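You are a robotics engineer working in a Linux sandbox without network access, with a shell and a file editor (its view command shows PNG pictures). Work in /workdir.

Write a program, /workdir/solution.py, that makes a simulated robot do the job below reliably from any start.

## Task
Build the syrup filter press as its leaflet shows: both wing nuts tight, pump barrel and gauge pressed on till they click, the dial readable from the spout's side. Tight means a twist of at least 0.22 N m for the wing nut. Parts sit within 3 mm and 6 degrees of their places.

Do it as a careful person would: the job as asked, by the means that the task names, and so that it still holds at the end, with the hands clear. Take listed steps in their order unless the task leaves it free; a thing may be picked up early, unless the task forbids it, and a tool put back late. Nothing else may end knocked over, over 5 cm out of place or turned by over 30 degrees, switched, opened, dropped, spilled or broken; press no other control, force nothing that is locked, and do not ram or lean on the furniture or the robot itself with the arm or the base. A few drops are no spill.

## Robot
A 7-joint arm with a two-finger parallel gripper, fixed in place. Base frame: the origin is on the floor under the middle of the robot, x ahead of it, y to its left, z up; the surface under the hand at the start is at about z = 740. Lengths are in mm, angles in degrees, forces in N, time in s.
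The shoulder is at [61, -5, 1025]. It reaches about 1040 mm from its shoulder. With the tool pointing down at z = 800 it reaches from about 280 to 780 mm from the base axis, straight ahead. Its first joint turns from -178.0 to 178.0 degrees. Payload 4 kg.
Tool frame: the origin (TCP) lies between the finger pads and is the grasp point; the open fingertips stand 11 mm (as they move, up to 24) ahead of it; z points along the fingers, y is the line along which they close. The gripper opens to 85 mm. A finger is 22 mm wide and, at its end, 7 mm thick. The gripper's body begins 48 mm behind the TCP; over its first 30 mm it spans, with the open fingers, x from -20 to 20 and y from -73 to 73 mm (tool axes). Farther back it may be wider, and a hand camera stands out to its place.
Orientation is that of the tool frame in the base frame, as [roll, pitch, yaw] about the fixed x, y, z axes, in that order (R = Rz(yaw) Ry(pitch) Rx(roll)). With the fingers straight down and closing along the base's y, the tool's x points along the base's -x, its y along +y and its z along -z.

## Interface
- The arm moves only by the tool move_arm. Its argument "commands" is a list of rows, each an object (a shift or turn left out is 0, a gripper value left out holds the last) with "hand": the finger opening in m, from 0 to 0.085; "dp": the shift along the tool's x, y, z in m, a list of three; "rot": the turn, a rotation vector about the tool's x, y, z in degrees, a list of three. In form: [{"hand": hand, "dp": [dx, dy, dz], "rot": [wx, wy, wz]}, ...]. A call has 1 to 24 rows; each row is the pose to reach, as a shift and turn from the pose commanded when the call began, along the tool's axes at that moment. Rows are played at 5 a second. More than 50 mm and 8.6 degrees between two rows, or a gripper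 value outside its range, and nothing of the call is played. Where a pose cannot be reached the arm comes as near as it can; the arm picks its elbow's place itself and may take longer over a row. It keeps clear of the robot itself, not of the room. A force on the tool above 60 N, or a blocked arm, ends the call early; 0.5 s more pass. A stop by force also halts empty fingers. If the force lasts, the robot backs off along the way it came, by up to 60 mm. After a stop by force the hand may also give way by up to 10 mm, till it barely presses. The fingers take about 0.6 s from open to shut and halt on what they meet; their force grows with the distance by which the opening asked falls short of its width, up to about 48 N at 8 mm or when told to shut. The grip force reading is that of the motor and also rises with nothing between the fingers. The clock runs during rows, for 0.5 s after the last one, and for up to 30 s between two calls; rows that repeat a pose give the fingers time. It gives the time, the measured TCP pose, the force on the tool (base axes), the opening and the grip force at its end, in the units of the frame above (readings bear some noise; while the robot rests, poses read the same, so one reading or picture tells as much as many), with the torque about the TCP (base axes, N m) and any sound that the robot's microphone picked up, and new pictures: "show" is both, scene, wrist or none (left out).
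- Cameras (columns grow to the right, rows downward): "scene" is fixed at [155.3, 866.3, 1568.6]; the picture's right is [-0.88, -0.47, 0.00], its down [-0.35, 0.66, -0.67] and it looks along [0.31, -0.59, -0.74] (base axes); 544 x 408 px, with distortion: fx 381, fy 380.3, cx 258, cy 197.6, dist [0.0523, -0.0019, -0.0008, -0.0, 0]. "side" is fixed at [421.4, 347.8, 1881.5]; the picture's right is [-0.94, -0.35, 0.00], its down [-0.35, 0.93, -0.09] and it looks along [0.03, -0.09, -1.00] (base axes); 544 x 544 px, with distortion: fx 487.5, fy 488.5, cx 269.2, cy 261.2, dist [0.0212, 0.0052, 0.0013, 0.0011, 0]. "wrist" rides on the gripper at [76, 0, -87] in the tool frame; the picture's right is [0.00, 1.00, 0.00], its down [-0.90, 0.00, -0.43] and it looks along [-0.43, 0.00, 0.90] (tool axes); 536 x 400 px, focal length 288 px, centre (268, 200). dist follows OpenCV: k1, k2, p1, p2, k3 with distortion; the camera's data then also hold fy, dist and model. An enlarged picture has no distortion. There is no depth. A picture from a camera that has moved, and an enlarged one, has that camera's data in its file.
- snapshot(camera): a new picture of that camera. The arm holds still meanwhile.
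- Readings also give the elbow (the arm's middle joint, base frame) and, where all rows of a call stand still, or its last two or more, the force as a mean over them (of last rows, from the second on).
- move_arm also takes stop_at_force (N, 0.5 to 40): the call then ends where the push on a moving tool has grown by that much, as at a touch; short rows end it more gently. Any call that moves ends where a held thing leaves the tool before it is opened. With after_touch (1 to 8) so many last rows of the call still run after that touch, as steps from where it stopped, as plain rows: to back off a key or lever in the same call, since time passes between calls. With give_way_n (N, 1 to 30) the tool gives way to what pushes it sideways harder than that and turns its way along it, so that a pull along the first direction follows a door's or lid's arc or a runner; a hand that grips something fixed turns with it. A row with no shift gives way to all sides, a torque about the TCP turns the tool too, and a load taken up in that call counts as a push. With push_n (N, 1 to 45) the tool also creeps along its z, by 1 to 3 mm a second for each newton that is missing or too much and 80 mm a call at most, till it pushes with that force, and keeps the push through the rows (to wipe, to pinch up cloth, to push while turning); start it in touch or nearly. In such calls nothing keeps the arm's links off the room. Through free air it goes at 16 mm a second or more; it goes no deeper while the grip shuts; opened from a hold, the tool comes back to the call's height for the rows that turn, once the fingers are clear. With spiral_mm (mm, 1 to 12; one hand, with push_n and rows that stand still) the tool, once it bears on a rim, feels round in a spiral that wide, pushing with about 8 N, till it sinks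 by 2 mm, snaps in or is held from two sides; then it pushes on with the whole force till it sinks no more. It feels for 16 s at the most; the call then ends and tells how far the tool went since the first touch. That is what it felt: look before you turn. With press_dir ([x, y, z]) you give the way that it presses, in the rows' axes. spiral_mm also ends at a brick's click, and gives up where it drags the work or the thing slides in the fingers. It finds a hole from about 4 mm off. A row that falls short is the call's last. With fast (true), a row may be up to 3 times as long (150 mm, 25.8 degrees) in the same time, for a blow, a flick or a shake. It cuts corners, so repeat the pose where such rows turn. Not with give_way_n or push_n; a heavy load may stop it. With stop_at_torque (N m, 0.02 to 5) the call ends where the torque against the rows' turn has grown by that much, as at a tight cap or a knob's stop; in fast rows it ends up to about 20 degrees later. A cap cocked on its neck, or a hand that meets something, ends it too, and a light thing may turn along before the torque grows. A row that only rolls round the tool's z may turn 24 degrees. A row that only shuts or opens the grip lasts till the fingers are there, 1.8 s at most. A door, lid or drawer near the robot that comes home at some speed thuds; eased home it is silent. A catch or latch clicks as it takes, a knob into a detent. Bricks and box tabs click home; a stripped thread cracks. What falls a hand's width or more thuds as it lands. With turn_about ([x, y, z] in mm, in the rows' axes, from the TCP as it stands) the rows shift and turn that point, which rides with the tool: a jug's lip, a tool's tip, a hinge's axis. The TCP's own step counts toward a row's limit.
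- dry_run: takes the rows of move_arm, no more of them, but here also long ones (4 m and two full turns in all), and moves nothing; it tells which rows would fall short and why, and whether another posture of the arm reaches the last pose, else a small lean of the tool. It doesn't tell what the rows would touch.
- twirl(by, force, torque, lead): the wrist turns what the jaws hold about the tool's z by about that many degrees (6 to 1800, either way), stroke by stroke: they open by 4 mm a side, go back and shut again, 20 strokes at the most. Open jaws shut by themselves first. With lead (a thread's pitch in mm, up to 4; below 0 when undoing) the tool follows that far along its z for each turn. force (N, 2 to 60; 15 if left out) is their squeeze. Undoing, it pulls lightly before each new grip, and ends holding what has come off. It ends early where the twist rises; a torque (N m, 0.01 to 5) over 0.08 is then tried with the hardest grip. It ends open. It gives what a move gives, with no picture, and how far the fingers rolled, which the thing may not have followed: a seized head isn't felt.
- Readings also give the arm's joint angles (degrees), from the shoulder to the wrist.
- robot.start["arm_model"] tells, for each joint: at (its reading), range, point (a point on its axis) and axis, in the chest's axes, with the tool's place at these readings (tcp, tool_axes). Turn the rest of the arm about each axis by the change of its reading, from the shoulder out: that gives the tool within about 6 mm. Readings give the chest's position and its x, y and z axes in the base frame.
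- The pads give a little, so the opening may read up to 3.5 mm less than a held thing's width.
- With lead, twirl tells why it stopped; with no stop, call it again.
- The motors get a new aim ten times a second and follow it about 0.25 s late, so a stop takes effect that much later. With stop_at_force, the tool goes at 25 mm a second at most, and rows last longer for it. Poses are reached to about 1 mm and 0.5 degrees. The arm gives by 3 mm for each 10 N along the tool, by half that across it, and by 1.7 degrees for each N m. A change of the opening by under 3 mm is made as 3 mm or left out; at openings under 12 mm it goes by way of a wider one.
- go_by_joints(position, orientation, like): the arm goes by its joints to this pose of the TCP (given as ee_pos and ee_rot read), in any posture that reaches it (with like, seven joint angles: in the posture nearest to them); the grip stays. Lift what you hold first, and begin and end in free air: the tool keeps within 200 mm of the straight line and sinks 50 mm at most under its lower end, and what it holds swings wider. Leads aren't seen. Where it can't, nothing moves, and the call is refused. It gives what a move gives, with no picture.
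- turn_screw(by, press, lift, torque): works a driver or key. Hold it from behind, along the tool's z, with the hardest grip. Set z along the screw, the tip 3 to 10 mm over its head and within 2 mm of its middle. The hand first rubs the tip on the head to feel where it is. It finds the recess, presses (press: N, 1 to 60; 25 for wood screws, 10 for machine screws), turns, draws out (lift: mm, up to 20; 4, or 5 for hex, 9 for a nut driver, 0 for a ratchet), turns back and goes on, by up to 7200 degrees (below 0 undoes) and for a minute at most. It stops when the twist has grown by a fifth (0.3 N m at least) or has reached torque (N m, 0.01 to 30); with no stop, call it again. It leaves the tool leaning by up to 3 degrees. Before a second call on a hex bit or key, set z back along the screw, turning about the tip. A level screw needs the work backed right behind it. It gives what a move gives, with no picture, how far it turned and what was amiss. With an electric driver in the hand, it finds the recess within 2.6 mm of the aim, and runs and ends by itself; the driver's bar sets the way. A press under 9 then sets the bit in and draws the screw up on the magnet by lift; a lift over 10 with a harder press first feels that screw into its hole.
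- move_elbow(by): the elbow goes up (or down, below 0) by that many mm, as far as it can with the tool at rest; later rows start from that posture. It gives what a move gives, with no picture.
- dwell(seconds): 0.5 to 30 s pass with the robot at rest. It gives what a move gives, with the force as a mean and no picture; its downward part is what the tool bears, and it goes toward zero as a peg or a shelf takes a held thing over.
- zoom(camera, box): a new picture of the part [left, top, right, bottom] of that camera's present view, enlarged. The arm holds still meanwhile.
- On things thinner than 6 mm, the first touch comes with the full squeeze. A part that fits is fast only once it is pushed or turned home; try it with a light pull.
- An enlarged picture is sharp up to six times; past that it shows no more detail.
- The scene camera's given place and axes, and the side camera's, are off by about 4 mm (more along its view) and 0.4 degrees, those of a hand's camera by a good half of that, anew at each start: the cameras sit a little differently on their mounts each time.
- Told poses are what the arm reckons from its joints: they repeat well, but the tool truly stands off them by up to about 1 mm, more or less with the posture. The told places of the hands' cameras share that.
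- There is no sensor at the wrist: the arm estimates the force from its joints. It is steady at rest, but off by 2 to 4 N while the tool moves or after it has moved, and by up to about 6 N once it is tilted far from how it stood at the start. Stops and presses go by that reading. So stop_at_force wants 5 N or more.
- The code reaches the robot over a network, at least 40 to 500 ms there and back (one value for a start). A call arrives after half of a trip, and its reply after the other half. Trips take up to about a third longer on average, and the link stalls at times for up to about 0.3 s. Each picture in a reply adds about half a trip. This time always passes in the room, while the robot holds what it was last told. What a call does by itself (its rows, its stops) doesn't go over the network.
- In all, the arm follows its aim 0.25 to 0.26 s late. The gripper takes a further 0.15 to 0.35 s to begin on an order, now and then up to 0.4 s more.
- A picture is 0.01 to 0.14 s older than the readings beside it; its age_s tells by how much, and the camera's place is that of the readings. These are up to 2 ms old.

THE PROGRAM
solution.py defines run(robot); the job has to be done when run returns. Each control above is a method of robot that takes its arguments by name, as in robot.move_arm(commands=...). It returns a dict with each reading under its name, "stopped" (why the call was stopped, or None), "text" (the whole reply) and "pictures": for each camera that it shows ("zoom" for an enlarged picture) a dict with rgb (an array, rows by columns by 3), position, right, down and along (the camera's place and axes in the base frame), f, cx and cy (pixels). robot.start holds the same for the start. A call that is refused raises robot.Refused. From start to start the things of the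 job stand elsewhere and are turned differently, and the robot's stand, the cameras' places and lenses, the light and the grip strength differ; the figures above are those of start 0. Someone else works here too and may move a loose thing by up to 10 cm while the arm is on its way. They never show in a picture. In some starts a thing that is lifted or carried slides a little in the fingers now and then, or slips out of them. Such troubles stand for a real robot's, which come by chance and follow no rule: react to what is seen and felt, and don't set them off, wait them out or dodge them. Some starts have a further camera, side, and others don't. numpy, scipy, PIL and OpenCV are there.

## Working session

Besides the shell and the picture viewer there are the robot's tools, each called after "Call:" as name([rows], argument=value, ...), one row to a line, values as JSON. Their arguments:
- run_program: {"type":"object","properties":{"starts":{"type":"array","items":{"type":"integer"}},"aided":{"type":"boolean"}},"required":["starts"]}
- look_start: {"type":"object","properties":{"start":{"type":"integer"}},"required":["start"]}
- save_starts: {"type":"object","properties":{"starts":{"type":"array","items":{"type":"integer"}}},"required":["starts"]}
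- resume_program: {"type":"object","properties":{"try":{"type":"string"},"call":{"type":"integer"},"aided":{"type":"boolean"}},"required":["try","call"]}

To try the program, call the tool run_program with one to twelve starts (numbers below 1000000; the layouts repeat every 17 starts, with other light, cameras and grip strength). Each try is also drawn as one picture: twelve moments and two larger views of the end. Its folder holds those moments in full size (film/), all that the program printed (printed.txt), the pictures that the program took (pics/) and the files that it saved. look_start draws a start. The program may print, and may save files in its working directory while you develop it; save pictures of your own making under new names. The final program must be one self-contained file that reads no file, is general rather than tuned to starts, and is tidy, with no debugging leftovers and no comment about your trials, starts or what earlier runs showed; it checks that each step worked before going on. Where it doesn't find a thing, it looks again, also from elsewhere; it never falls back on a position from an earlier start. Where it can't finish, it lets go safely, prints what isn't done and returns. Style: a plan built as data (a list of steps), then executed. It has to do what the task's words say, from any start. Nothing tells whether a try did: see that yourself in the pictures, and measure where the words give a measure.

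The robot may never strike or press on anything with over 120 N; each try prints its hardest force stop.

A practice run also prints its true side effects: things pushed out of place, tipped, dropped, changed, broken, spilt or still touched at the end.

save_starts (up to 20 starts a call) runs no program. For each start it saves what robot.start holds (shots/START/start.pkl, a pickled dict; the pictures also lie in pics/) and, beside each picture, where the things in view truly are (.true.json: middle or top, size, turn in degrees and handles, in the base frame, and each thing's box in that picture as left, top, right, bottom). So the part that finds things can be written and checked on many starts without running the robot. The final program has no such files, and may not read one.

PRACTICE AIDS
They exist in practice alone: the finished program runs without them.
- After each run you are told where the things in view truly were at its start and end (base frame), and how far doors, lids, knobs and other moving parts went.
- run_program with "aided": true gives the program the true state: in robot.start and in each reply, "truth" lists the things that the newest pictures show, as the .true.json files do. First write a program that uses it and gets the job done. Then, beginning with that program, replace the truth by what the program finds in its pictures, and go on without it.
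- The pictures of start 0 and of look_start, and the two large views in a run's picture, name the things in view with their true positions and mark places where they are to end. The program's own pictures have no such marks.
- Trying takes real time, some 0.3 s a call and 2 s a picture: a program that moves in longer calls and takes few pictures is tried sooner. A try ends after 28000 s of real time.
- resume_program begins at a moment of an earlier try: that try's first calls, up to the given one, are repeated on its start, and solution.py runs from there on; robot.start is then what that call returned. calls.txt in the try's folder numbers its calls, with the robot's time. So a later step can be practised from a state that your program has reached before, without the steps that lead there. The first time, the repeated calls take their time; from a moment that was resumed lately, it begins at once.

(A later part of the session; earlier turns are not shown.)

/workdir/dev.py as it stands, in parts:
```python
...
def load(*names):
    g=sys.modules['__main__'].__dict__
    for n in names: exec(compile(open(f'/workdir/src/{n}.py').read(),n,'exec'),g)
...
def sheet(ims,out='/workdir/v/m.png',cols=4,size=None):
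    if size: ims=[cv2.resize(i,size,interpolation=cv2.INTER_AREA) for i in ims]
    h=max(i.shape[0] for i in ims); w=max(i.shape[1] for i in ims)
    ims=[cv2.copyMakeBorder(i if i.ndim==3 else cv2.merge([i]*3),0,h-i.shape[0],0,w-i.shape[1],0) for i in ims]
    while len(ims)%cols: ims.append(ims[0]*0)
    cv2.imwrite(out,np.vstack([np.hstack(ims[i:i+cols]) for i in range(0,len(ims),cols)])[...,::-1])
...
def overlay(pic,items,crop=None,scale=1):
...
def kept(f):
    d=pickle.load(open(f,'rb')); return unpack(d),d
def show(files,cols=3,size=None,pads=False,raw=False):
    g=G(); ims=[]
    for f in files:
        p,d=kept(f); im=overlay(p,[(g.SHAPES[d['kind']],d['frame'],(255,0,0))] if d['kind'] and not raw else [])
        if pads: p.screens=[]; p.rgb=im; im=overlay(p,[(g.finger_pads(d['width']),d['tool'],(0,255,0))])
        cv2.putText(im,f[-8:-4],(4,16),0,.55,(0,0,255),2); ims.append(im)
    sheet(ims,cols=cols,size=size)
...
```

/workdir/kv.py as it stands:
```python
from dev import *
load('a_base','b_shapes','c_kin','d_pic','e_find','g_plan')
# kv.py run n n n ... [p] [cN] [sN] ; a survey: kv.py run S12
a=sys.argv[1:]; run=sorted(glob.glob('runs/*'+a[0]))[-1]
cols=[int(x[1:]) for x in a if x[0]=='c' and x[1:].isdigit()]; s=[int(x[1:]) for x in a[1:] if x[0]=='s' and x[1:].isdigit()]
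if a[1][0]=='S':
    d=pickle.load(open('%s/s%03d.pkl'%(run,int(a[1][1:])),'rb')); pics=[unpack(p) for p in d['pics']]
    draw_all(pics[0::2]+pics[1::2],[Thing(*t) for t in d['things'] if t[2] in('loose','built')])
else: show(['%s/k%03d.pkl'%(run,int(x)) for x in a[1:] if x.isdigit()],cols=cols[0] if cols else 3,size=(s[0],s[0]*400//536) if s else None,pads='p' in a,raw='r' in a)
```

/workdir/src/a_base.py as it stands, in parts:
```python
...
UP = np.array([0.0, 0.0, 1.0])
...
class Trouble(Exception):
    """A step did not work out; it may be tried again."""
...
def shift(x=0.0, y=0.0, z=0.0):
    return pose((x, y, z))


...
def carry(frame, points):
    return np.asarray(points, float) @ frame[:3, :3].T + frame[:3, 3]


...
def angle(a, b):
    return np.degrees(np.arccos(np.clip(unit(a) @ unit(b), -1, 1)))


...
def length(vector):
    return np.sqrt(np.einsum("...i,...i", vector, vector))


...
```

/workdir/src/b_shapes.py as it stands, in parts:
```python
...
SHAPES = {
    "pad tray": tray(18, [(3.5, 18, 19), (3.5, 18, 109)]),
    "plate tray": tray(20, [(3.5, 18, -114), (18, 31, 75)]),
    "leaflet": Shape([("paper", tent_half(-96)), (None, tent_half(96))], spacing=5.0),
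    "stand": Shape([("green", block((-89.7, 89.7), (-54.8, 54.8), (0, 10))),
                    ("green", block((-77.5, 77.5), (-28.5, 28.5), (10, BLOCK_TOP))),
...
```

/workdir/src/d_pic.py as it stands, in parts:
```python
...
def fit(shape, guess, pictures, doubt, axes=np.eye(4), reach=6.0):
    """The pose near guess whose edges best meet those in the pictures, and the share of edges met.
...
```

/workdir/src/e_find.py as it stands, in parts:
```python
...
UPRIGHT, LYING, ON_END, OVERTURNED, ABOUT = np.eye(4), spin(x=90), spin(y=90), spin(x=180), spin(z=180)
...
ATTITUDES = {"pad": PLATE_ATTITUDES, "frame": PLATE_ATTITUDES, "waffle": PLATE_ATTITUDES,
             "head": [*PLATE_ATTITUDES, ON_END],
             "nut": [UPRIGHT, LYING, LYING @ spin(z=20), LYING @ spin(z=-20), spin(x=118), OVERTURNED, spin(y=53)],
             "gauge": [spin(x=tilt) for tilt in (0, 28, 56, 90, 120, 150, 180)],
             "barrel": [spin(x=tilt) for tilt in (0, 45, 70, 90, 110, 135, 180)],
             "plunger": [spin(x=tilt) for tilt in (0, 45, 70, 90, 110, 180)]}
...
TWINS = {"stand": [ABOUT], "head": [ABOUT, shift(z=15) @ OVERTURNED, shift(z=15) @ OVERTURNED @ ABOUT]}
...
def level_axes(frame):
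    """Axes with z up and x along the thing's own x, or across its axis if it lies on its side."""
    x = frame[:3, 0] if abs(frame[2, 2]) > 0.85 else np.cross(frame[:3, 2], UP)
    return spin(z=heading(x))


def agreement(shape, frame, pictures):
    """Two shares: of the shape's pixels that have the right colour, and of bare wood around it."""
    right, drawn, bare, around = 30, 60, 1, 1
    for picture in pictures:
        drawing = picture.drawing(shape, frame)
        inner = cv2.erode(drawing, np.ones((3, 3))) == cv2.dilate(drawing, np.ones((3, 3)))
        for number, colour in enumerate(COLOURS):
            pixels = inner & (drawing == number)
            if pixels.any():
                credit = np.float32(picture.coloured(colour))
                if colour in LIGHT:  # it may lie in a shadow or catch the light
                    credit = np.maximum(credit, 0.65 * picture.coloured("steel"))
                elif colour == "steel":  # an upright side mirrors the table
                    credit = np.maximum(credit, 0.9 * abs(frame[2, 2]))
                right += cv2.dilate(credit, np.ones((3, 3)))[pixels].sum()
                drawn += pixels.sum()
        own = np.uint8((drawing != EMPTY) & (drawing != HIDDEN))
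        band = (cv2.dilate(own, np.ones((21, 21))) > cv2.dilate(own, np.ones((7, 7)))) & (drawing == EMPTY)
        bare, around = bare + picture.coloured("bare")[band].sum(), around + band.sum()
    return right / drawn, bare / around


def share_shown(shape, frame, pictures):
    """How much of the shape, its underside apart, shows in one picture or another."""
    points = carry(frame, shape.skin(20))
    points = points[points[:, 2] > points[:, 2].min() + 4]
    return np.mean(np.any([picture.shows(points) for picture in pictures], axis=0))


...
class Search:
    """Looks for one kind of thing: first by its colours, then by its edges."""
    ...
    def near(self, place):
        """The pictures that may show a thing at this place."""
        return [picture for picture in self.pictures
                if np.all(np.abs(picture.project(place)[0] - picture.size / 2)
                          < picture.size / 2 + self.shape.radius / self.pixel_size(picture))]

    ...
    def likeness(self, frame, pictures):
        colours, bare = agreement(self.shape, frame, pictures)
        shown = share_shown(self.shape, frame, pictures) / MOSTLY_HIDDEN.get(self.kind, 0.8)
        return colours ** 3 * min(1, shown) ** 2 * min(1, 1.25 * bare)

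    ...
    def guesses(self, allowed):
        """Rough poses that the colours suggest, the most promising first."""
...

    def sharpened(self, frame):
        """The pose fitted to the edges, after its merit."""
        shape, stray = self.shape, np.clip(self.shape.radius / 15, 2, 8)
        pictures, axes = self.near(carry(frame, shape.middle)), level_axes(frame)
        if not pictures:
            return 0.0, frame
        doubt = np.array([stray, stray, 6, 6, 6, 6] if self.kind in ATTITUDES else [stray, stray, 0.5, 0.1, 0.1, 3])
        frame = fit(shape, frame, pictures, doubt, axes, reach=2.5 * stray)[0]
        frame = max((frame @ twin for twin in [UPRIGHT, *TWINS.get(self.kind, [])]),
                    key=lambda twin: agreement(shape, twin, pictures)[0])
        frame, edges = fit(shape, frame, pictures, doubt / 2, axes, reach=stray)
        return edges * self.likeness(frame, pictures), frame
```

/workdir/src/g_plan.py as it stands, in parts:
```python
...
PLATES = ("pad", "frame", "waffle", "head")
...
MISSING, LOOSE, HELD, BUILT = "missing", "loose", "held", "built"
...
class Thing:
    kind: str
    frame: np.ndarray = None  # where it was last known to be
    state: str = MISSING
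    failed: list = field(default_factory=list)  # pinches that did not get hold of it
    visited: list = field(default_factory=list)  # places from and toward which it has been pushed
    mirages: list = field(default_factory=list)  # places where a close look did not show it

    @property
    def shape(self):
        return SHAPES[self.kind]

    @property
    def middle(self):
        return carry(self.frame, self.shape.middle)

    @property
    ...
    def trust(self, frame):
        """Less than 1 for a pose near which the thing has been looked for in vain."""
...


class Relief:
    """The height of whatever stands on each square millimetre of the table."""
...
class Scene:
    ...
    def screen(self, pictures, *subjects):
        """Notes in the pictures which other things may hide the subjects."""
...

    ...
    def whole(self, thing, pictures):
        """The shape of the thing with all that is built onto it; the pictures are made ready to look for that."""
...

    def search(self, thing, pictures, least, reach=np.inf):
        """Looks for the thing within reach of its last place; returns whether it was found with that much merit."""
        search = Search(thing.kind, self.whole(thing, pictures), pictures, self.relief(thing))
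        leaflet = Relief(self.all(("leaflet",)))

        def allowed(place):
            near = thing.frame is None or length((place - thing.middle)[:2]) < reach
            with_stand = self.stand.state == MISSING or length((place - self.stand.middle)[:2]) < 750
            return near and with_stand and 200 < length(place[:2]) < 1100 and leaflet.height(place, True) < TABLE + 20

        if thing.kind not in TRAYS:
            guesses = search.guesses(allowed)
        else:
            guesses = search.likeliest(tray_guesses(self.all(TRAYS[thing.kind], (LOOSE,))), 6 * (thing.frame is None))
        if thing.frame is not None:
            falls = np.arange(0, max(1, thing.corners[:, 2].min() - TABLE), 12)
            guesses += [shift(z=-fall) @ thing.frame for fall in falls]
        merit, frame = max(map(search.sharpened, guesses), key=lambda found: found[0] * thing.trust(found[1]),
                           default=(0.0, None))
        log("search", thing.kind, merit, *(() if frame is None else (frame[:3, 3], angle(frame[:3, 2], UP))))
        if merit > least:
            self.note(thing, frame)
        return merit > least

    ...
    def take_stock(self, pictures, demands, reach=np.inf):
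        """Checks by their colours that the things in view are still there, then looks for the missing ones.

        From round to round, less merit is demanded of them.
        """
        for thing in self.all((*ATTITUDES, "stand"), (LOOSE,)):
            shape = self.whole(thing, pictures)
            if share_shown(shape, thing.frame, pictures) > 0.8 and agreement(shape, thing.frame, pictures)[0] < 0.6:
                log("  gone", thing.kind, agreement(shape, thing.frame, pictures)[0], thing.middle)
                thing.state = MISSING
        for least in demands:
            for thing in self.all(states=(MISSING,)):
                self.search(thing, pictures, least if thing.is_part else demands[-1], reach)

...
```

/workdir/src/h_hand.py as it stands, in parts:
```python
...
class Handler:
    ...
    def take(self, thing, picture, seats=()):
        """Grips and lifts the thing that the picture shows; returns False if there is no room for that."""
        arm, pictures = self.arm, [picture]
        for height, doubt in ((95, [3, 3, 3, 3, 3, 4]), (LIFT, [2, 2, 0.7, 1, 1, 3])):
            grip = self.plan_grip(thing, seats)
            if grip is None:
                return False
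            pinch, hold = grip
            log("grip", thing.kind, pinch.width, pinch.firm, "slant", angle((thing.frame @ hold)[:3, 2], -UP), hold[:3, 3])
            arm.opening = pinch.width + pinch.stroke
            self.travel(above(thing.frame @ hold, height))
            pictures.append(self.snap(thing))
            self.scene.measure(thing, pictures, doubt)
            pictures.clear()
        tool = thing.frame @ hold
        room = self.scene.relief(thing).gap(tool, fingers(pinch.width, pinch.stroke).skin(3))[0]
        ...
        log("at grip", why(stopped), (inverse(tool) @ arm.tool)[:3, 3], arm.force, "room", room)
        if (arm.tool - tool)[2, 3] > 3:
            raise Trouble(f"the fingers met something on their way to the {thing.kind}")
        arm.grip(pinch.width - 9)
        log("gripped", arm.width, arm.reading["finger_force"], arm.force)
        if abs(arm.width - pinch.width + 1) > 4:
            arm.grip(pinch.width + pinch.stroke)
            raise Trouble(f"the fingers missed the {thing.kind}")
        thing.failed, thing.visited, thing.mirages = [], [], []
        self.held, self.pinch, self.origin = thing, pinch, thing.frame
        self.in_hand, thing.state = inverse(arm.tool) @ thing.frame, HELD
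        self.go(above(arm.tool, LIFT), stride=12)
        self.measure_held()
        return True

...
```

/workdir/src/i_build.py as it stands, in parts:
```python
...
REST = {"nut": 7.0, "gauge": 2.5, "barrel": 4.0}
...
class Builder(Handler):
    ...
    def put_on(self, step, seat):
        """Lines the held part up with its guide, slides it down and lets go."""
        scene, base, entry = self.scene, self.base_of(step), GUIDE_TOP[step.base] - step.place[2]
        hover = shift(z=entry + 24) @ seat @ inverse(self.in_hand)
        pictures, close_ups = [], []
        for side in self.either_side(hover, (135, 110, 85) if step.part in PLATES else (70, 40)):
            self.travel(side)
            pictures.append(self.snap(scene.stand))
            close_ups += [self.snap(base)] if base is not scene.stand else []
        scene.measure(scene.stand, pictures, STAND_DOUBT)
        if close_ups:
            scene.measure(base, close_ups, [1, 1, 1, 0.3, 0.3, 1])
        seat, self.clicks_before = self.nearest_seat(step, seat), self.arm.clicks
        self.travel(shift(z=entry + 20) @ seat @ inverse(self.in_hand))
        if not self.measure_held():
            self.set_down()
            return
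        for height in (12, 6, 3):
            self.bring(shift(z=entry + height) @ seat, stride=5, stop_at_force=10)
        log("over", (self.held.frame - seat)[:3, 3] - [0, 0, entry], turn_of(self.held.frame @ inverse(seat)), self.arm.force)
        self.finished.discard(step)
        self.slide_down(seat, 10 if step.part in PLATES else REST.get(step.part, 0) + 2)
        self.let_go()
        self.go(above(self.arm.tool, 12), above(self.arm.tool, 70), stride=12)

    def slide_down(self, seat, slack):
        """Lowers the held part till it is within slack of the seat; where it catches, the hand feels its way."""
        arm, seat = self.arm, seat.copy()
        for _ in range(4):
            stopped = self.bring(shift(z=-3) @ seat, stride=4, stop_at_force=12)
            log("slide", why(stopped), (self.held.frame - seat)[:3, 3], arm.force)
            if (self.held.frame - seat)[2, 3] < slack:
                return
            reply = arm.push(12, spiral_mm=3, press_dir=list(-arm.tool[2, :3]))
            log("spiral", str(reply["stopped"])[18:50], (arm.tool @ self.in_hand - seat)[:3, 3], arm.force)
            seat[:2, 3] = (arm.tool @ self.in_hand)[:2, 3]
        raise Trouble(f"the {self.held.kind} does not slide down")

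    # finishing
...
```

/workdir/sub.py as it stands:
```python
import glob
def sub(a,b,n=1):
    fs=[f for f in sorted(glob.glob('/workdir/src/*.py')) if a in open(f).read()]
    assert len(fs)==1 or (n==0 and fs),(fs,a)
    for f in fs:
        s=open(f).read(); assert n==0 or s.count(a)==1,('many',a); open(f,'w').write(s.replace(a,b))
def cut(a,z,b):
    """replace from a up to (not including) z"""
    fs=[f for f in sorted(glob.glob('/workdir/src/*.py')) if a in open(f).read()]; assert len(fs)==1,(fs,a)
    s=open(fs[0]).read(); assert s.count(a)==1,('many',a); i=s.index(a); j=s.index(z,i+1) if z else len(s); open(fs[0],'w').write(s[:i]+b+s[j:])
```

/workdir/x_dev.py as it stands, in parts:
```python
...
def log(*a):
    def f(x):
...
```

```bash
cd /workdir; sed -n 104,150p runs/022_start56/log.txt | cut -c1-150; cat t_top.py | head -30
```

```text
  276 ===== third pad
  282 search pad 0.81 [203.9 463.4 758.8] 0.18 k38 k39
  282   tray 0.48 [1.0 -0.9 0.0]
  282 sits third pad [-164.4 68.0 -65.2] 3.32 0.18
  282 grip pad 58.00 True slant 0.16 [-0.0 0.0 20.0]
  286 measure pad 0.72 [0.3 -0.1 -0.7] [-0.6 0.1 -0.1] k40
  286 grip pad 58.00 True slant 0.22 [0.1 0.0 20.0]
  288 measure pad 0.92 [-0.1 -0.1 0.6] [0.4 -0.2 0.1] k41
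  292 at grip None [-0.3 0.1 1.4] [-1.0 -1.2 1.3] room 1.15
  295 gripped 58.10 47.60 [-1.1 -1.3 1.5]
  296 held pad 0.92 [-0.1 -0.2 0.1] [-0.5 0.1 0.0] k42
  301 measure stand 0.49 [2.0 -2.4 1.3] [-0.0 -0.1 -0.1] k43
  304 held pad 0.91 [0.1 -0.0 -0.1] [-0.4 -0.2 -0.0] k44
  308 over [0.0 0.4 2.8] [0.4 0.1 0.1] [-1.3 -0.8 0.5]
  310 slide TOUCH [-0.2 0.7 35.7] [-1.5 -0.6 1.1]
  318 spiral it sank and bears again, or is h [-2.8 1.2 1.2] [-1.5 -2.3 2.4]
  320 slide None [0.2 0.4 1.3] [-2.2 -1.9 8.7]
  327 search pad 0.90 [341.7 411.1 777.3] 89.19 k45 k46
  330   gone stand 0.39 [370.3 393.0 809.0]
  330   gone pad 0.48 [343.4 409.3 777.3]
  330 search stand 0.04 [368.6 394.0 740.6] 0.10
  330 search pad 0.09 [344.0 408.6 777.7] 84.26
  330 search stand 0.04 [368.6 394.0 740.6] 0.10
  330 search pad 0.09 [344.0 408.6 777.7] 84.26
  338 search stand 0.02 [368.5 394.5 740.8] 0.06
  338 search pad 0.09 [344.1 408.7 777.7] 84.25
  338 search stand 0.02 [368.5 394.5 740.8] 0.06
  338 search pad 0.09 [344.1 408.7 777.7] 84.25
  338 search pad 0.03 [344.9 410.4 777.3] 90.41 k47 k48
  359 search stand 0.07 [369.2 394.1 740.3] 0.07
  359 search pad 0.03 [347.7 407.9 777.2] 84.96
  359 search stand 0.07 [369.2 394.1 740.3] 0.07
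  359 search pad 0.03 [347.7 407.9 777.2] 84.96
  367 search stand 0.07 [369.4 394.0 740.8] 0.11
  367 search pad 0.02 [349.9 415.5 780.5] 88.60
  367 search stand 0.07 [369.4 394.0 740.8] 0.11
  367 search pad 0.02 [349.9 415.5 780.5] 88.60
  367 search pad 0.01 [348.2 404.4 779.9] 84.32 k49 k50
  405 search stand 0.13 [368.8 395.0 741.2] 0.17
  405 search pad 0.01 [342.5 409.2 778.0] 85.18
  405 search pad 0.01 [342.5 409.2 778.0] 85.18
  405 search pad 0.01 [342.5 409.2 778.0] 85.18
  405 stock s51 ['pad']
  436   gone stand 0.37 [368.8 395.0 809.0]
  436 search stand 0.03 [369.1 395.0 740.6] 0.11
  436 search pad 0.00 [341.7 411.1 777.3] 89.19
  436 search stand 0.03 [369.1 395.0 740.6] 0.11
exec(open('t_plan.py').read().split("if __name__")[0])
def top(b,t,half=90,s=3,tool=None,pinch=None):
    R=b.scene.relief().fine; c=cells(t.middle)
    h=R[c[0]-half:c[0]+half,c[1]-half:c[1]+half]
    im=cv2.applyColorMap(np.uint8(np.clip((h-738)*5,0,255)),cv2.COLORMAP_TURBO)[...,::-1]
    im=cv2.resize(im,None,fx=s,fy=s,interpolation=cv2.INTER_NEAREST).copy()
    d=unit(np.array([60,0])-t.middle[:2]); p=np.array([half*s]*2); q=(p+d[::-1]*half*s*.9).astype(int)
    cv2.line(im,tuple(((p+q)//2).tolist()),tuple(q.tolist()),(255,255,255),1)
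    if tool is not None:
        P=carry(tool,fingers(pinch.width,pinch.stroke).skin(2)); P=P[P[:,2]<P[:,2].min()+8]
        for u in (P[:,:2]-t.middle[:2]+half)*s: cv2.circle(im,(int(u[1]),int(u[0])),1,(255,255,255),-1)
    return im
if __name__=='__main__':
    ims=[]
    for a in sys.argv[1:]:
        i,k=a.split(':'); b=world(int(i)); t=max(b.scene.all((k,)),key=lambda t:(t.tilt>30,length(t.middle[:2])))
        for step in PLAN[:8]:
            c=[u for u in b.scene.all((step.part,),(LOOSE,))]
            if c: c[0].frame,c[0].state=b.seats(step)[0],BUILT
        g=b.plan_grip(t,())
        im=top(b,t,tool=g and t.frame@g[1],pinch=g and g[0]); cv2.putText(im,a+' '+desc(b,t,g),(4,16),0,.6,(255,255,255),2); ims.append(im)
    sheet(ims,cols=min(4,len(ims)),size=(360,360))
```

```bash
cd /workdir; rm -rf src_old5; cp -r src src_old5; cat > /tmp/e1.py <<'EOF'
import sys; sys.path.insert(0,'/workdir')
from sub import *
sub('''    """Two shares: of the shape's pixels that have the right colour, and of bare wood around it."""''',
    '''    """The share of the shape's pixels that have the right colour, that of bare wood around it, and the former's number."""''')
sub("return right / drawn, bare / around","return right / drawn, bare / around, right")
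sub("colours, bare = agreement(self.shape, frame, pictures)","colours, bare, _ = agreement(self.shape, frame, pictures)")
cut('''    def sharpened(self, frame):''',None,'''    def sharpened(self, frame):
        """The pose fitted to the edges, its merit, and how much of the pictures it accounts for."""
        shape, stray = self.shape, np.clip(self.shape.radius / 15, 2, 8)
        pictures, axes = self.near(carry(frame, shape.middle)), level_axes(frame)
        if not pictures:
            return frame, 0.0, 0.0
        doubt = np.array([stray, stray, 6, 6, 6, 6] if self.kind in ATTITUDES else [stray, stray, 0.5, 0.1, 0.1, 3])
        frame = fit(shape, frame, pictures, doubt, axes, reach=2.5 * stray)[0]
        frame = max((frame @ twin for twin in [UPRIGHT, *TWINS.get(self.kind, [])]),
                    key=lambda twin: agreement(shape, twin, pictures)[0])
        frame, edges = fit(shape, frame, pictures, doubt / 2, axes, reach=stray)
        return frame, edges * self.likeness(frame, pictures), agreement(shape, frame, pictures)[2] / len(pictures)
''')
cut('''        merit, frame = max(map(search.sharpened, guesses)''','''        log("search"''','''        frame, merit, _ = max(map(search.sharpened, guesses + thing.leads), default=(None, 0.0, 0.0),
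                              key=lambda found: (found[1] > least, found[1] * found[2] ** 0.5 * thing.trust(found[0])))
''')
sub('''    mirages: list = field(default_factory=list)  # places where a close look did not show it
''','''    mirages: list = field(default_factory=list)  # places where a close look did not show it
    leads: list = field(default_factory=list)  # poses that it may well have, besides its last one
''')
sub('''            shape = self.whole(thing, pictures)
            if share_shown(shape, thing.frame, pictures) > 0.8 and agreement(shape, thing.frame, pictures)[0] < 0.6:
                log("  gone", thing.kind, agreement(shape, thing.frame, pictures)[0], thing.middle)
''','''            in_view = share_shown(self.whole(thing, pictures), thing.frame, pictures) > 0.8
            self.screen(pictures, thing)
            if in_view and agreement(thing.shape, thing.frame, pictures)[0] < 0.6:
                log("  gone", thing.kind, agreement(thing.shape, thing.frame, pictures)[0], thing.middle)
''')
sub("thing.failed, thing.visited, thing.mirages = [], [], []","thing.failed, thing.visited, thing.mirages, thing.leads = [], [], [], []")
sub('''        self.finished.discard(step)
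        self.slide_down(seat, 10 if step.part in PLATES else REST.get(step.part, 0) + 2)
''','''        self.finished.discard(step)
        self.held.leads = [seat]
        if not self.slide_down(seat, 10 if step.part in PLATES else REST.get(step.part, 0) + 2):
            scene.stand.state = MISSING
            raise Trouble(f"the {step.name} does not slide down")
''')
sub('''        """Lowers the held part till it is within slack of the seat; where it catches, the hand feels its way."""''',
    '''        """Lowers the held part, feeling the way where it catches; returns whether it came within slack of the seat."""''')
sub('''            if (self.held.frame - seat)[2, 3] < slack:
                return
''','''            if (self.held.frame - seat)[2, 3] < slack:
                return True
''')
sub('''        raise Trouble(f"the {self.held.kind} does not slide down")
''','''        return False
''')
EOF
python3 /tmp/e1.py
cat > t_gk.py <<'EOF'
# full search on many kept pairs: t_gk.py run:n ...
from dev import *
load('a_base','b_shapes','c_kin','d_pic','e_find','g_plan')
for a in sys.argv[1:]:
    r,n=a.split(':'); run=sorted(glob.glob('runs/*'+r))[-1]
    K=[kept('%s/k%03d.pkl'%(run,int(i))) for i in (n,int(n)+1)]; d=K[-1][1]; P=[k[0] for k in K]; k=d['kind']; mid=carry(d['frame'],SHAPES[k].middle)
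    S=Search(k,SHAPES[k],P,Relief([Thing(n_,F) for n_,F,m in d['screens']])); R=sorted([S.sharpened(F) for F in S.guesses(lambda p:length((p-mid)[:2])<40+SHAPES[k].radius)],key=lambda r:-r[1]*r[2]**.5)
    print(a.split('start')[1],k,*['%.2f a%.0f z%.0f t%.0f;'%(m,A,F[2,3],angle(F[:3,2],UP)) for F,m,A in R[:4]],flush=True)
EOF
export OMP_NUM_THREADS=1; python3 t_gk.py 022_start56:45
```

```text
56:45 pad 0.90 a618 z777 t89;
```

```bash
cd /workdir; export OMP_NUM_THREADS=1; cat > /tmp/t1.py <<'EOF'
import sys; sys.path.insert(0,'/workdir')
from dev import *
load('a_base','b_shapes','c_kin','d_pic','e_find','g_plan')
run='runs/022_start56'
K=[kept('%s/k%03d.pkl'%(run,i)) for i in (45,46)]; d=K[-1][1]; P=[k[0] for k in K]
print([(n,F[:3,3].round(0)) for n,F,m in d['screens']])
st=[F for n,F,m in d['screens'] if n=='stand'][0]
S=Search('pad',SHAPES['pad'],P,Relief([Thing(n_,F) for n_,F,m in d['screens']]))
F,m,A=S.sharpened(st@shift(z=84)); print(F[:3,3],m,A,agreement(S.shape,F,P),share_shown(S.shape,F,P))
F2=d['frame']; print(agreement(S.shape,F2,P),share_shown(S.shape,F2,P))
sheet([overlay(p,[(S.shape,F,(0,255,0)),(S.shape,F2,(255,0,0))]) for p in P],cols=2)
EOF
python3 /tmp/t1.py
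```

```text
[('stand', array([370., 393., 740.])), ('pad', array([ 90., 598., 759.])), ('pad', array([370., 393., 807.])), ('pad', array([370., 393., 790.])), ('leaflet', array([525., 624., 740.])), ('head', array([476., 199., 759.])), ('waffle', array([370., 393., 812.])), ('frame', array([370., 393., 795.])), ('frame', array([418., 266., 757.])), ('plunger', array([682., 304., 742.])), ('barrel', array([618., 245., 762.])), ('gauge', array([633., 122., 748.])), ('nut', array([220., 681., 756.])), ('nut', array([289., 565., 747.]))]
[367.79 395.05 824.84] 0.8139520962339752 29960.725 (np.float64(0.9993070726948284), np.float64(0.9815116911364872), np.float64(59921.45)) 1.0
(np.float64(0.9763220205209155), np.float64(0.8388349514563107), np.float64(1237.0)) 0.9423076923076923
```

View /workdir/v/m.png

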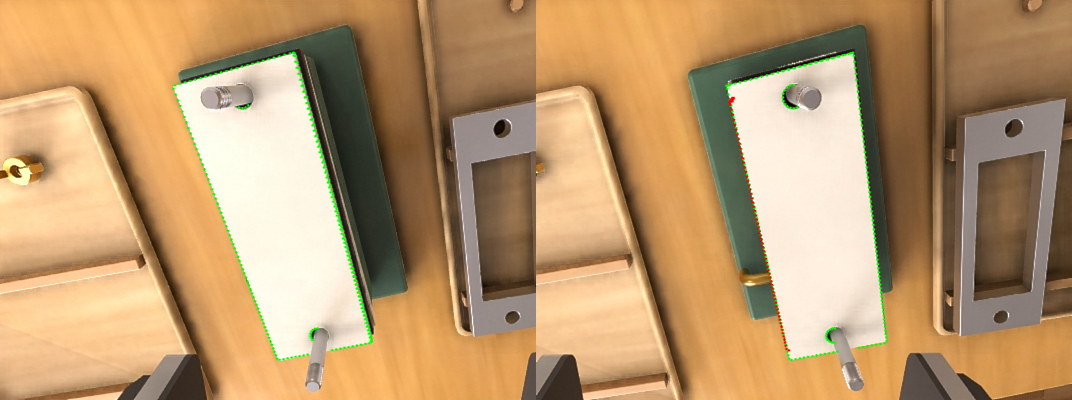

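```bash
cd /workdir; export OMP_NUM_THREADS=1; python3 kv.py 022_start56 43 c1; grep -h "measure stand" runs/022_*/log.txt | awk '{gsub(/[\[\]]/,""); d=sqrt($5*$5+$6*$6); b=int(d*2)/2; h[b]++} END{for(k in h) print k,h[k]}' | sort -n; grep "measure stand" runs/022_*/log.txt | awk '{s=$0; gsub(/[\[\]]/,""); d=sqrt($6*$6+$7*$7); if(d>1.3) print s}' | cut -c10-120
```

```text
0 77
0.5 97
1 39
1.5 13
2 4
2.5 4
3 4
start51/log.txt:   89 measure stand 0.46 [-0.7 -1.8 0.7] [-0.2 -0.0 0.2] k7
start51/log.txt: 1260 measure stand 0.81 [-1.4 0.4 0.3] [0.0 -0.1 0.0] k140
start51/log.txt: 1292 measure stand 0.59 [-1.0 -1.1 -0.7] [-0.0 0.1 0.2] k142
start51/log.txt: 1320 measure stand 0.57 [1.2 0.6 0.6] [-0.0 -0.1 -0.3] k144
start52/log.txt:  930 measure stand 0.68 [0.8 -1.2 -0.5] [-0.1 0.0 -0.1] k101
start53/log.txt:  620 measure stand 0.53 [1.4 -0.3 0.1] [-0.0 0.1 0.2] k79
start54/log.txt:  149 measure stand 0.48 [-1.4 0.5 0.9] [-0.0 0.1 0.1] k16
start54/log.txt:  323 measure stand 0.47 [2.2 -1.8 1.3] [0.1 -0.3 -0.0] k43
start54/log.txt:  374 measure stand 0.51 [-2.5 1.7 1.0] [-0.0 0.1 -0.0] k52
start54/log.txt:  501 measure stand 0.48 [2.2 -1.1 1.0] [-0.1 -0.1 -0.2] k70
start54/log.txt:  556 measure stand 0.68 [-1.0 1.2 0.8] [0.2 0.1 0.4] k79
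start54/log.txt:  672 measure stand 0.59 [1.3 0.5 -0.3] [0.0 0.0 -0.0] k83
start54/log.txt:  813 measure stand 0.69 [-1.3 -1.0 0.1] [0.0 0.0 -0.0] k87
start54/log.txt:  972 measure stand 0.52 [-0.7 -1.3 1.1] [0.0 0.1 0.1] k106
start54/log.txt: 1219 measure stand 0.66 [-1.3 -1.4 -0.6] [-0.0 0.0 0.2] k114
start54/log.txt: 1240 measure stand 0.75 [0.8 1.3 -0.1] [-0.0 0.0 -0.2] k116
start54/log.txt: 1281 measure stand 0.68 [-0.9 -1.0 -0.5] [-0.1 0.1 -0.1] k118
start54/log.txt: 1315 measure stand 0.64 [0.7 1.5 1.0] [0.0 0.1 0.1] k125
start55/log.txt:  223 measure stand 0.53 [-1.3 0.4 0.5] [0.0 0.0 -0.2] k23
start55/log.txt:  373 measure stand 0.53 [3.1 -1.2 1.4] [-0.0 -0.1 0.0] k50
start55/log.txt:  474 measure stand 0.52 [-3.0 1.1 0.9] [-0.0 0.0 -0.0] k68
start55/log.txt:  694 measure stand 0.57 [1.3 -0.3 0.2] [0.1 0.1 -0.0] k98
start55/log.txt: 1302 measure stand 0.65 [0.2 1.4 1.8] [0.1 0.0 -0.2] k132
start56/log.txt:  301 measure stand 0.49 [2.0 -2.4 1.3] [-0.0 -0.1 -0.1] k43
start57/log.txt:  228 measure stand 0.45 [1.8 0.0 0.6] [-0.1 -0.0 0.4] k25
start57/log.txt:  294 measure stand 0.46 [-2.3 -0.3 1.2] [-0.0 0.0 -0.2] k34
start57/log.txt:  458 measure stand 0.48 [-1.5 0.9 1.0] [0.1 0.0 0.0] k55
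start58/log.txt:  815 measure stand 0.30 [0.6 1.5 0.4] [0.0 0.0 0.2] k93
start58/log.txt: 1336 measure stand 0.55 [1.4 -0.1 -0.3] [0.1 -0.1 -0.1] k124
start58/log.txt: 1482 measure stand 0.72 [-1.3 -0.2 0.4] [-0.0 0.1 0.2] k128
start59/log.txt:  153 measure stand 0.49 [1.3 -1.2 0.9] [-0.0 -0.1 -0.3] k16
start59/log.txt:  212 measure stand 0.46 [-1.7 1.1 0.6] [-0.0 0.0 0.2] k25
start59/log.txt:  809 measure stand 0.81 [-0.9 -1.1 -0.0] [-0.0 -0.1 -0.0] k87
start60/log.txt:  242 measure stand 0.37 [0.1 -1.5 1.2] [-0.1 0.0 -0.2] k25
start60/log.txt:  313 measure stand 0.44 [-0.6 2.9 0.7] [0.1 -0.0 0.2] k34
start60/log.txt:  430 measure stand 0.46 [0.8 -2.5 0.2] [-0.0 0.1 0.3] k52
start60/log.txt:  757 measure stand 0.52 [-1.3 0.9 0.7] [-0.1 0.2 0.2] k91
start60/log.txt: 1415 measure stand 0.63 [-1.4 0.4 0.3] [0.1 -0.0 0.0] k126
start61/log.txt:  224 measure stand 0.49 [-2.4 0.4 1.7] [0.1 0.0 0.5] k25
start61/log.txt:  472 measure stand 0.43 [2.9 0.1 1.5] [0.1 0.0 0.1] k61
start61/log.txt:  542 measure stand 0.42 [-1.4 -0.8 -0.1] [-0.1 0.0 0.2] k70
```

View /workdir/v/m.png

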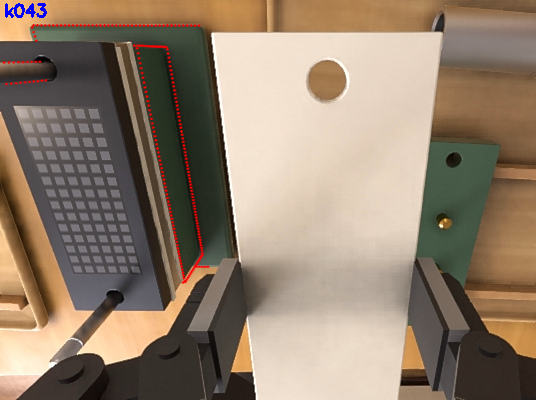

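```bash
cd /workdir; for d in runs/022_* runs/021_*; do awk -v d=$d '/=====/{s=$3" "$4} /spiral/{print substr(d,6), s, $0}' $d/log.txt; done | cut -c1-140
```

```text
022_start51 second pad   246 spiral it sank and bears again, or is h [-0.8 1.2 6.5] [1.3 0.6 0.7]
022_start51 fourth pad   526 spiral it sank and bears again, or is h [-0.9 0.6 5.6] [2.5 0.5 3.7]
022_start52 second pad   321 spiral it sank and bears again, or is h [0.9 -1.2 0.9] [-0.2 0.0 2.4]
022_start52 waffle plate   391 spiral it sank and bears again, or is h [-1.9 -1.3 4.3] [-0.2 0.3 -0.9]
022_start52 first wing   833 spiral it sank and bears again, or is h [-1.5 -0.4 5.6] [-1.4 0.0 -0.6]
022_start53 gauge   1403 spiral it sank and bears again, or is h [0.3 -3.9 7.0] [-0.6 0.3 1.2]
022_start53 gauge   1413 spiral it sank and bears again, or is h [-0.5 0.1 6.6] [1.7 -0.6 2.2]
022_start53 gauge   1423 spiral it sank and bears again, or is h [-0.1 0.4 6.5] [-1.1 0.9 1.5]
022_start53 gauge   1432 spiral it sank and bears again, or is h [0.1 0.4 6.5] [1.0 1.4 0.6]
022_start54 first frame   166 spiral it sank and bears again, or is h [2.6 0.8 -0.6] [-2.7 0.3 2.3]
022_start54 waffle plate   276 spiral it sank and bears again, or is h [0.8 -2.1 4.4] [-2.4 0.6 -0.9]
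022_start54 second frame   388 spiral it sank and bears again, or is h [0.7 -0.1 -1.2] [-2.3 0.1 2.6]
022_start54 first wing   568 spiral it sank and bears again, or is h [-0.8 -0.5 5.6] [-2.8 -0.5 1.7]
022_start55 second pad   289 spiral it sank and bears again, or is h [1.2 -0.2 5.9] [-0.5 -0.8 1.6]
022_start55 waffle plate   341 spiral it sank and bears again, or is h [1.0 -0.2 4.3] [1.0 -1.6 -0.4]
022_start55 third pad   389 spiral it sank and bears again, or is h [-0.4 1.1 0.8] [0.3 -1.1 0.9]
022_start55 head plate   542 spiral it sank and bears again, or is h [1.2 -1.1 3.2] [0.5 1.0 -2.0]
022_start56 first frame   153 spiral it sank and bears again, or is h [0.4 -0.2 0.0] [-0.9 -1.2 2.3]
022_start56 second pad   206 spiral it sank and bears again, or is h [0.4 -2.4 5.1] [-1.0 -0.6 1.6]
022_start56 waffle plate   268 spiral it sank and bears again, or is h [1.9 -0.9 3.7] [-1.9 -1.1 -0.8]
022_start56 third pad   318 spiral it sank and bears again, or is h [-2.8 1.2 1.2] [-1.5 -2.3 2.4]
022_start57 second pad   243 spiral it sank and bears again, or is h [-0.3 -0.3 5.9] [-1.0 -0.7 2.3]
022_start58 pump barrel  3315 spiral  [1.1 1.0 4.8] [4.5 0.0 5.9]
022_start59 second frame   404 spiral it sank and bears again, or is h [1.0 0.2 -1.1] [1.1 -3.6 0.7]
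022_start60 waffle plate   330 spiral it sank and bears again, or is h [-1.5 -1.3 4.1] [-0.5 -0.9 -2.1]
022_start60 fourth pad   518 spiral it sank and bears again, or is h [-0.4 1.7 0.0] [-1.2 -0.7 1.3]
022_start61 waffle plate   310 spiral  [1.1 -1.4 4.2] [-5.4 -0.4 4.8]
022_start61 fourth pad   489 spiral it sank and bears again, or is h [-1.7 0.7 6.1] [-1.5 -0.3 1.3]
022_start61 second wing  1067 spiral it sank and bears again, or is h [1.5 2.5 5.0] [-1.9 0.1 0.9]
021_start45 second pad   515 spiral  [-1.4 -0.5 -1.9] [-2.0 1.2 7.3]
021_start46 second pad   240 spiral  [-0.4 -0.9 4.4] [-1.6 -6.1 -0.6]
021_start46 head plate   733 spiral it sank and bears again, or is h [0.2 -1.6 -0.0] [-0.8 -1.4 -3.8]
021_start47 waffle plate   656 spiral  [0.6 1.3 3.0] [0.4 -4.3 7.7]
021_start47 second frame  1037 spiral it sank and bears again, or is h [-1.6 1.6 -0.4] [0.0 -0.2 1.4]
021_start48 second frame  1273 spiral it sank and bears again, or is h [-1.3 0.2 -3.7] [-1.2 0.4 2.1]
021_start49 first pad   440 spiral  [-0.7 -0.9 9.4] [-0.6 -10.4 10.5]
021_start49 first frame   502 spiral it sank and bears again, or is h [-1.0 0.8 0.0] [-0.9 -0.8 -0.1]
021_start49 second pad   638 spiral it sank and bears again, or is h [-3.5 -0.1 -0.1] [-0.2 -0.9 0.3]
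021_start49 third pad   887 spiral it sank and bears again, or is h [-3.0 -1.5 36.9] [-0.5 0.6 0.3]
021_start49 third pad   893 spiral it sank and bears again, or is h [0.3 0.3 -1.7] [-1.1 1.1 -0.2]
021_start49 second frame   954 spiral it sank and bears again, or is h [-2.2 -1.0 31.6] [0.5 1.0 1.9]
021_start49 second frame   960 spiral it sank and bears again, or is h [0.6 -1.6 -2.2] [-2.0 0.0 0.3]
021_start49 fourth pad  1055 spiral it sank and bears again, or is h [-3.1 -0.9 19.8] [-0.6 0.4 1.0]
021_start49 fourth pad  1061 spiral it sank and bears again, or is h [0.3 -1.0 4.5] [0.4 0.2 -0.2]
021_start49 head plate  1129 spiral it sank and bears again, or is h [-2.0 -2.1 -1.1] [-0.7 -0.5 -1.8]
021_start49 first wing  1281 spiral it sank and bears again, or is h [-2.6 -0.2 2.1] [-0.6 1.5 1.6]
021_start50 first frame   175 spiral it sank and bears again, or is h [-1.6 -1.5 4.9] [-1.9 -0.5 2.4]
021_start50 second pad   305 spiral it sank and bears again, or is h [-0.9 -0.8 5.9] [-1.7 -0.5 3.6]
021_start50 waffle plate   407 spiral it sank and bears again, or is h [-1.5 0.2 56.1] [-1.6 -0.3 0.5]
021_start50 waffle plate   469 spiral it sank and bears again, or is h [0.1 -2.3 1.4] [-2.4 -1.1 -2.0]
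021_start50 third pad   522 spiral it sank and bears again, or is h [-1.1 -2.0 6.1] [-3.3 0.1 2.9]
021_start50 head plate   695 spiral it sank and bears again, or is h [0.5 -1.4 1.7] [-1.1 -1.6 -1.2]
```

```bash
cd /workdir; ls runs/022_start53 | grep -v "^k\|^s0\|^cp" ; grep -h "held gauge" runs/022_start53/log.txt; for d in runs/022_*; do echo $d $(grep "held gauge" $d/log.txt | tail -2 | cut -c18-); done
```

```text
calls.txt
film
film.png
log.txt
pics
printed.txt
solution.py
 1380 held gauge 0.49 [1.3 -0.5 -2.8] [-0.6 -1.4 -5.0] k124
 1392 held gauge 0.56 [3.2 0.7 -1.8] [-0.2 7.2 -0.8] k127
 1445 held gauge 0.65 [-2.6 -1.0 2.5] [2.0 -2.0 1.0] k130
runs/022_start51 0.69 [-0.5 0.3 0.2] [-1.1 -0.5 -0.4] k150 0.86 [0.4 0.1 -0.3] [-0.1 0.2 -0.0] k153
runs/022_start52 0.69 [-0.3 -0.2 -0.4] [0.4 -0.6 -0.2] k136 0.85 [0.1 -0.1 -0.0] [0.1 0.1 0.1] k139
runs/022_start53 0.56 [3.2 0.7 -1.8] [-0.2 7.2 -0.8] k127 0.65 [-2.6 -1.0 2.5] [2.0 -2.0 1.0] k130
runs/022_start54 0.70 [-0.4 0.3 0.1] [-0.0 -0.5 0.5] k124 0.81 [0.2 0.1 -0.1] [-0.1 0.2 0.0] k127
runs/022_start55 0.69 [-0.8 -0.2 0.1] [0.2 -0.7 0.7] k131 0.62 [0.2 0.1 -0.2] [-0.2 0.0 0.4] k134
runs/022_start56
runs/022_start57 0.70 [-1.1 0.2 -0.1] [-0.1 -0.7 0.2] k216 0.85 [0.4 -0.0 -0.2] [0.0 0.4 -0.1] k219
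runs/022_start58 0.71 [-1.2 0.3 -0.1] [-0.1 -0.8 0.8] k138 0.83 [0.2 0.1 -0.1] [-0.1 0.1 -0.2] k141
runs/022_start59 0.70 [-0.6 0.1 0.5] [0.4 -0.7 1.1] k127 0.83 [0.1 0.1 -0.0] [-0.2 0.2 -0.2] k130
runs/022_start60 0.52 [-0.1 -0.3 -0.8] [-0.6 -1.0 1.4] k136 0.86 [-0.3 -0.2 5.5] [0.4 0.6 3.3] k139
runs/022_start61 0.68 [0.0 -0.1 -0.0] [0.0 -0.3 0.4] k134 0.81 [0.3 0.0 -0.1] [-0.0 0.3 -0.2] k137
runs/022_start62
```

```bash
cd /workdir; export OMP_NUM_THREADS=1; cat > /tmp/t2.py <<'EOF'
import sys; sys.path.insert(0,'/workdir')
from dev import *
load('a_base','b_shapes','c_kin','d_pic','e_find','g_plan')
fs=['runs/022_start53/k124.pkl','runs/022_start53/k127.pkl','runs/022_start53/k130.pkl','runs/022_start60/k136.pkl','runs/022_start60/k139.pkl','runs/022_start51/k153.pkl']
show(fs,cols=3)
EOF
python3 /tmp/t2.py; sed -n '/===== gauge/,/===== pump/p' runs/022_start53/log.txt | cut -c1-120 | head -40
```

```text
 1352 ===== gauge
 1363 search gauge 0.66 [507.5 -34.3 744.8] 0.43 k120 k121
 1363   tray 0.38 [0.8 -2.7 -0.2]
 1363 sits gauge [15.9 -188.4 -116.2] 22.79 0.43
 1363 grip gauge 36 True slant 0.42 [-0.0 -0.0 35.0]
 1369 measure gauge 0.69 [0.1 -0.0 -1.1] [0.0 -0.2 1.2] k122
 1369 grip gauge 36 True slant 0.24 [-0.0 -0.0 35.0]
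 1371 measure gauge 0.54 [-0.3 -0.6 -0.3] [-0.4 0.1 -0.3] k123
 1376 at grip None [0.2 -0.0 -0.4] [-0.8 1.9 -0.1] room 4.50
 1379 gripped 35.50 56.80 [-1.0 2.3 2.5]
 1380 held gauge 0.49 [1.3 -0.5 -2.8] [-0.6 -1.4 -5.0] k124
 1389 measure stand 0.64 [-0.0 0.1 0.3] [0.0 0.1 -0.1] k125
 1389 measure head 0.76 [-0.7 0.4 -0.5] [0.1 -0.0 0.2] k126
 1392 held gauge 0.56 [3.2 0.7 -1.8] [-0.2 7.2 -0.8] k127
 1397 over [-0.0 -0.6 4.4] [-0.3 0.3 -0.0] [-2.3 1.6 4.3]
 1398 slide TOUCH [-0.1 -0.5 16.5] [-2.2 2.4 2.0]
 1403 spiral it sank and bears again, or is h [0.3 -3.9 7.0] [-0.6 0.3 1.2]
 1405 slide TOUCH [-0.1 -0.0 7.0] [-0.9 0.7 3.3]
 1413 spiral it sank and bears again, or is h [-0.5 0.1 6.6] [1.7 -0.6 2.2]
 1414 slide TOUCH [0.6 -0.3 6.7] [-2.3 0.7 0.6]
 1423 spiral it sank and bears again, or is h [-0.1 0.4 6.5] [-1.1 0.9 1.5]
 1424 slide TOUCH [0.2 -0.2 6.6] [-0.3 -1.0 2.2]
 1432 spiral it sank and bears again, or is h [0.1 0.4 6.5] [1.0 1.4 0.6]
 1432 TROUBLE the gauge does not slide down
 1438 CHECKPOINT t1 call 619 cpu 212
 1442 measure stand 0.61 [-0.2 -0.1 0.4] [0.0 0.1 -0.1] k128
 1442 measure head 0.70 [0.0 0.4 -0.1] [0.1 -0.0 0.1] k129
 1445 held gauge 0.65 [-2.6 -1.0 2.5] [2.0 -2.0 1.0] k130
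 1450 over [0.4 0.2 4.0] [-0.0 -0.1 0.3] [0.1 0.2 -0.7]
 1452 slide TOUCH [0.9 -0.3 4.0] [-0.3 -2.2 1.1]
 1460 search gauge 0.73 [491.0 154.7 862.9] 0.33 k131 k132
 1460 sits gauge [0.2 -0.2 2.6] 3.29 0.33
 1468 touch TOUCH [0.5 0.1 -0.3] [-0.8 2.3 -0.4]
 1470 push 10 [0.4 -0.1 -0.5] [-2.8 2.0 11.5] 13.70
 1472 push 15 [0.6 0.0 -0.6] [-4.9 0.7 15.3] 13.90
 1473 push 20 [0.6 0.0 -0.6] [-6.5 0.5 20.8] 13.90
 1475 push 25 [0.6 -0.1 -0.7] [-6.4 0.7 25.8] 13.90
 1477 push 30 [0.6 -0.1 -0.7] [-7.4 0.6 29.6] 14.40
 1479 push 35 [0.5 -0.2 -0.9] [-8.8 0.0 34.8] 14.40
 1480    HEARD snap
```

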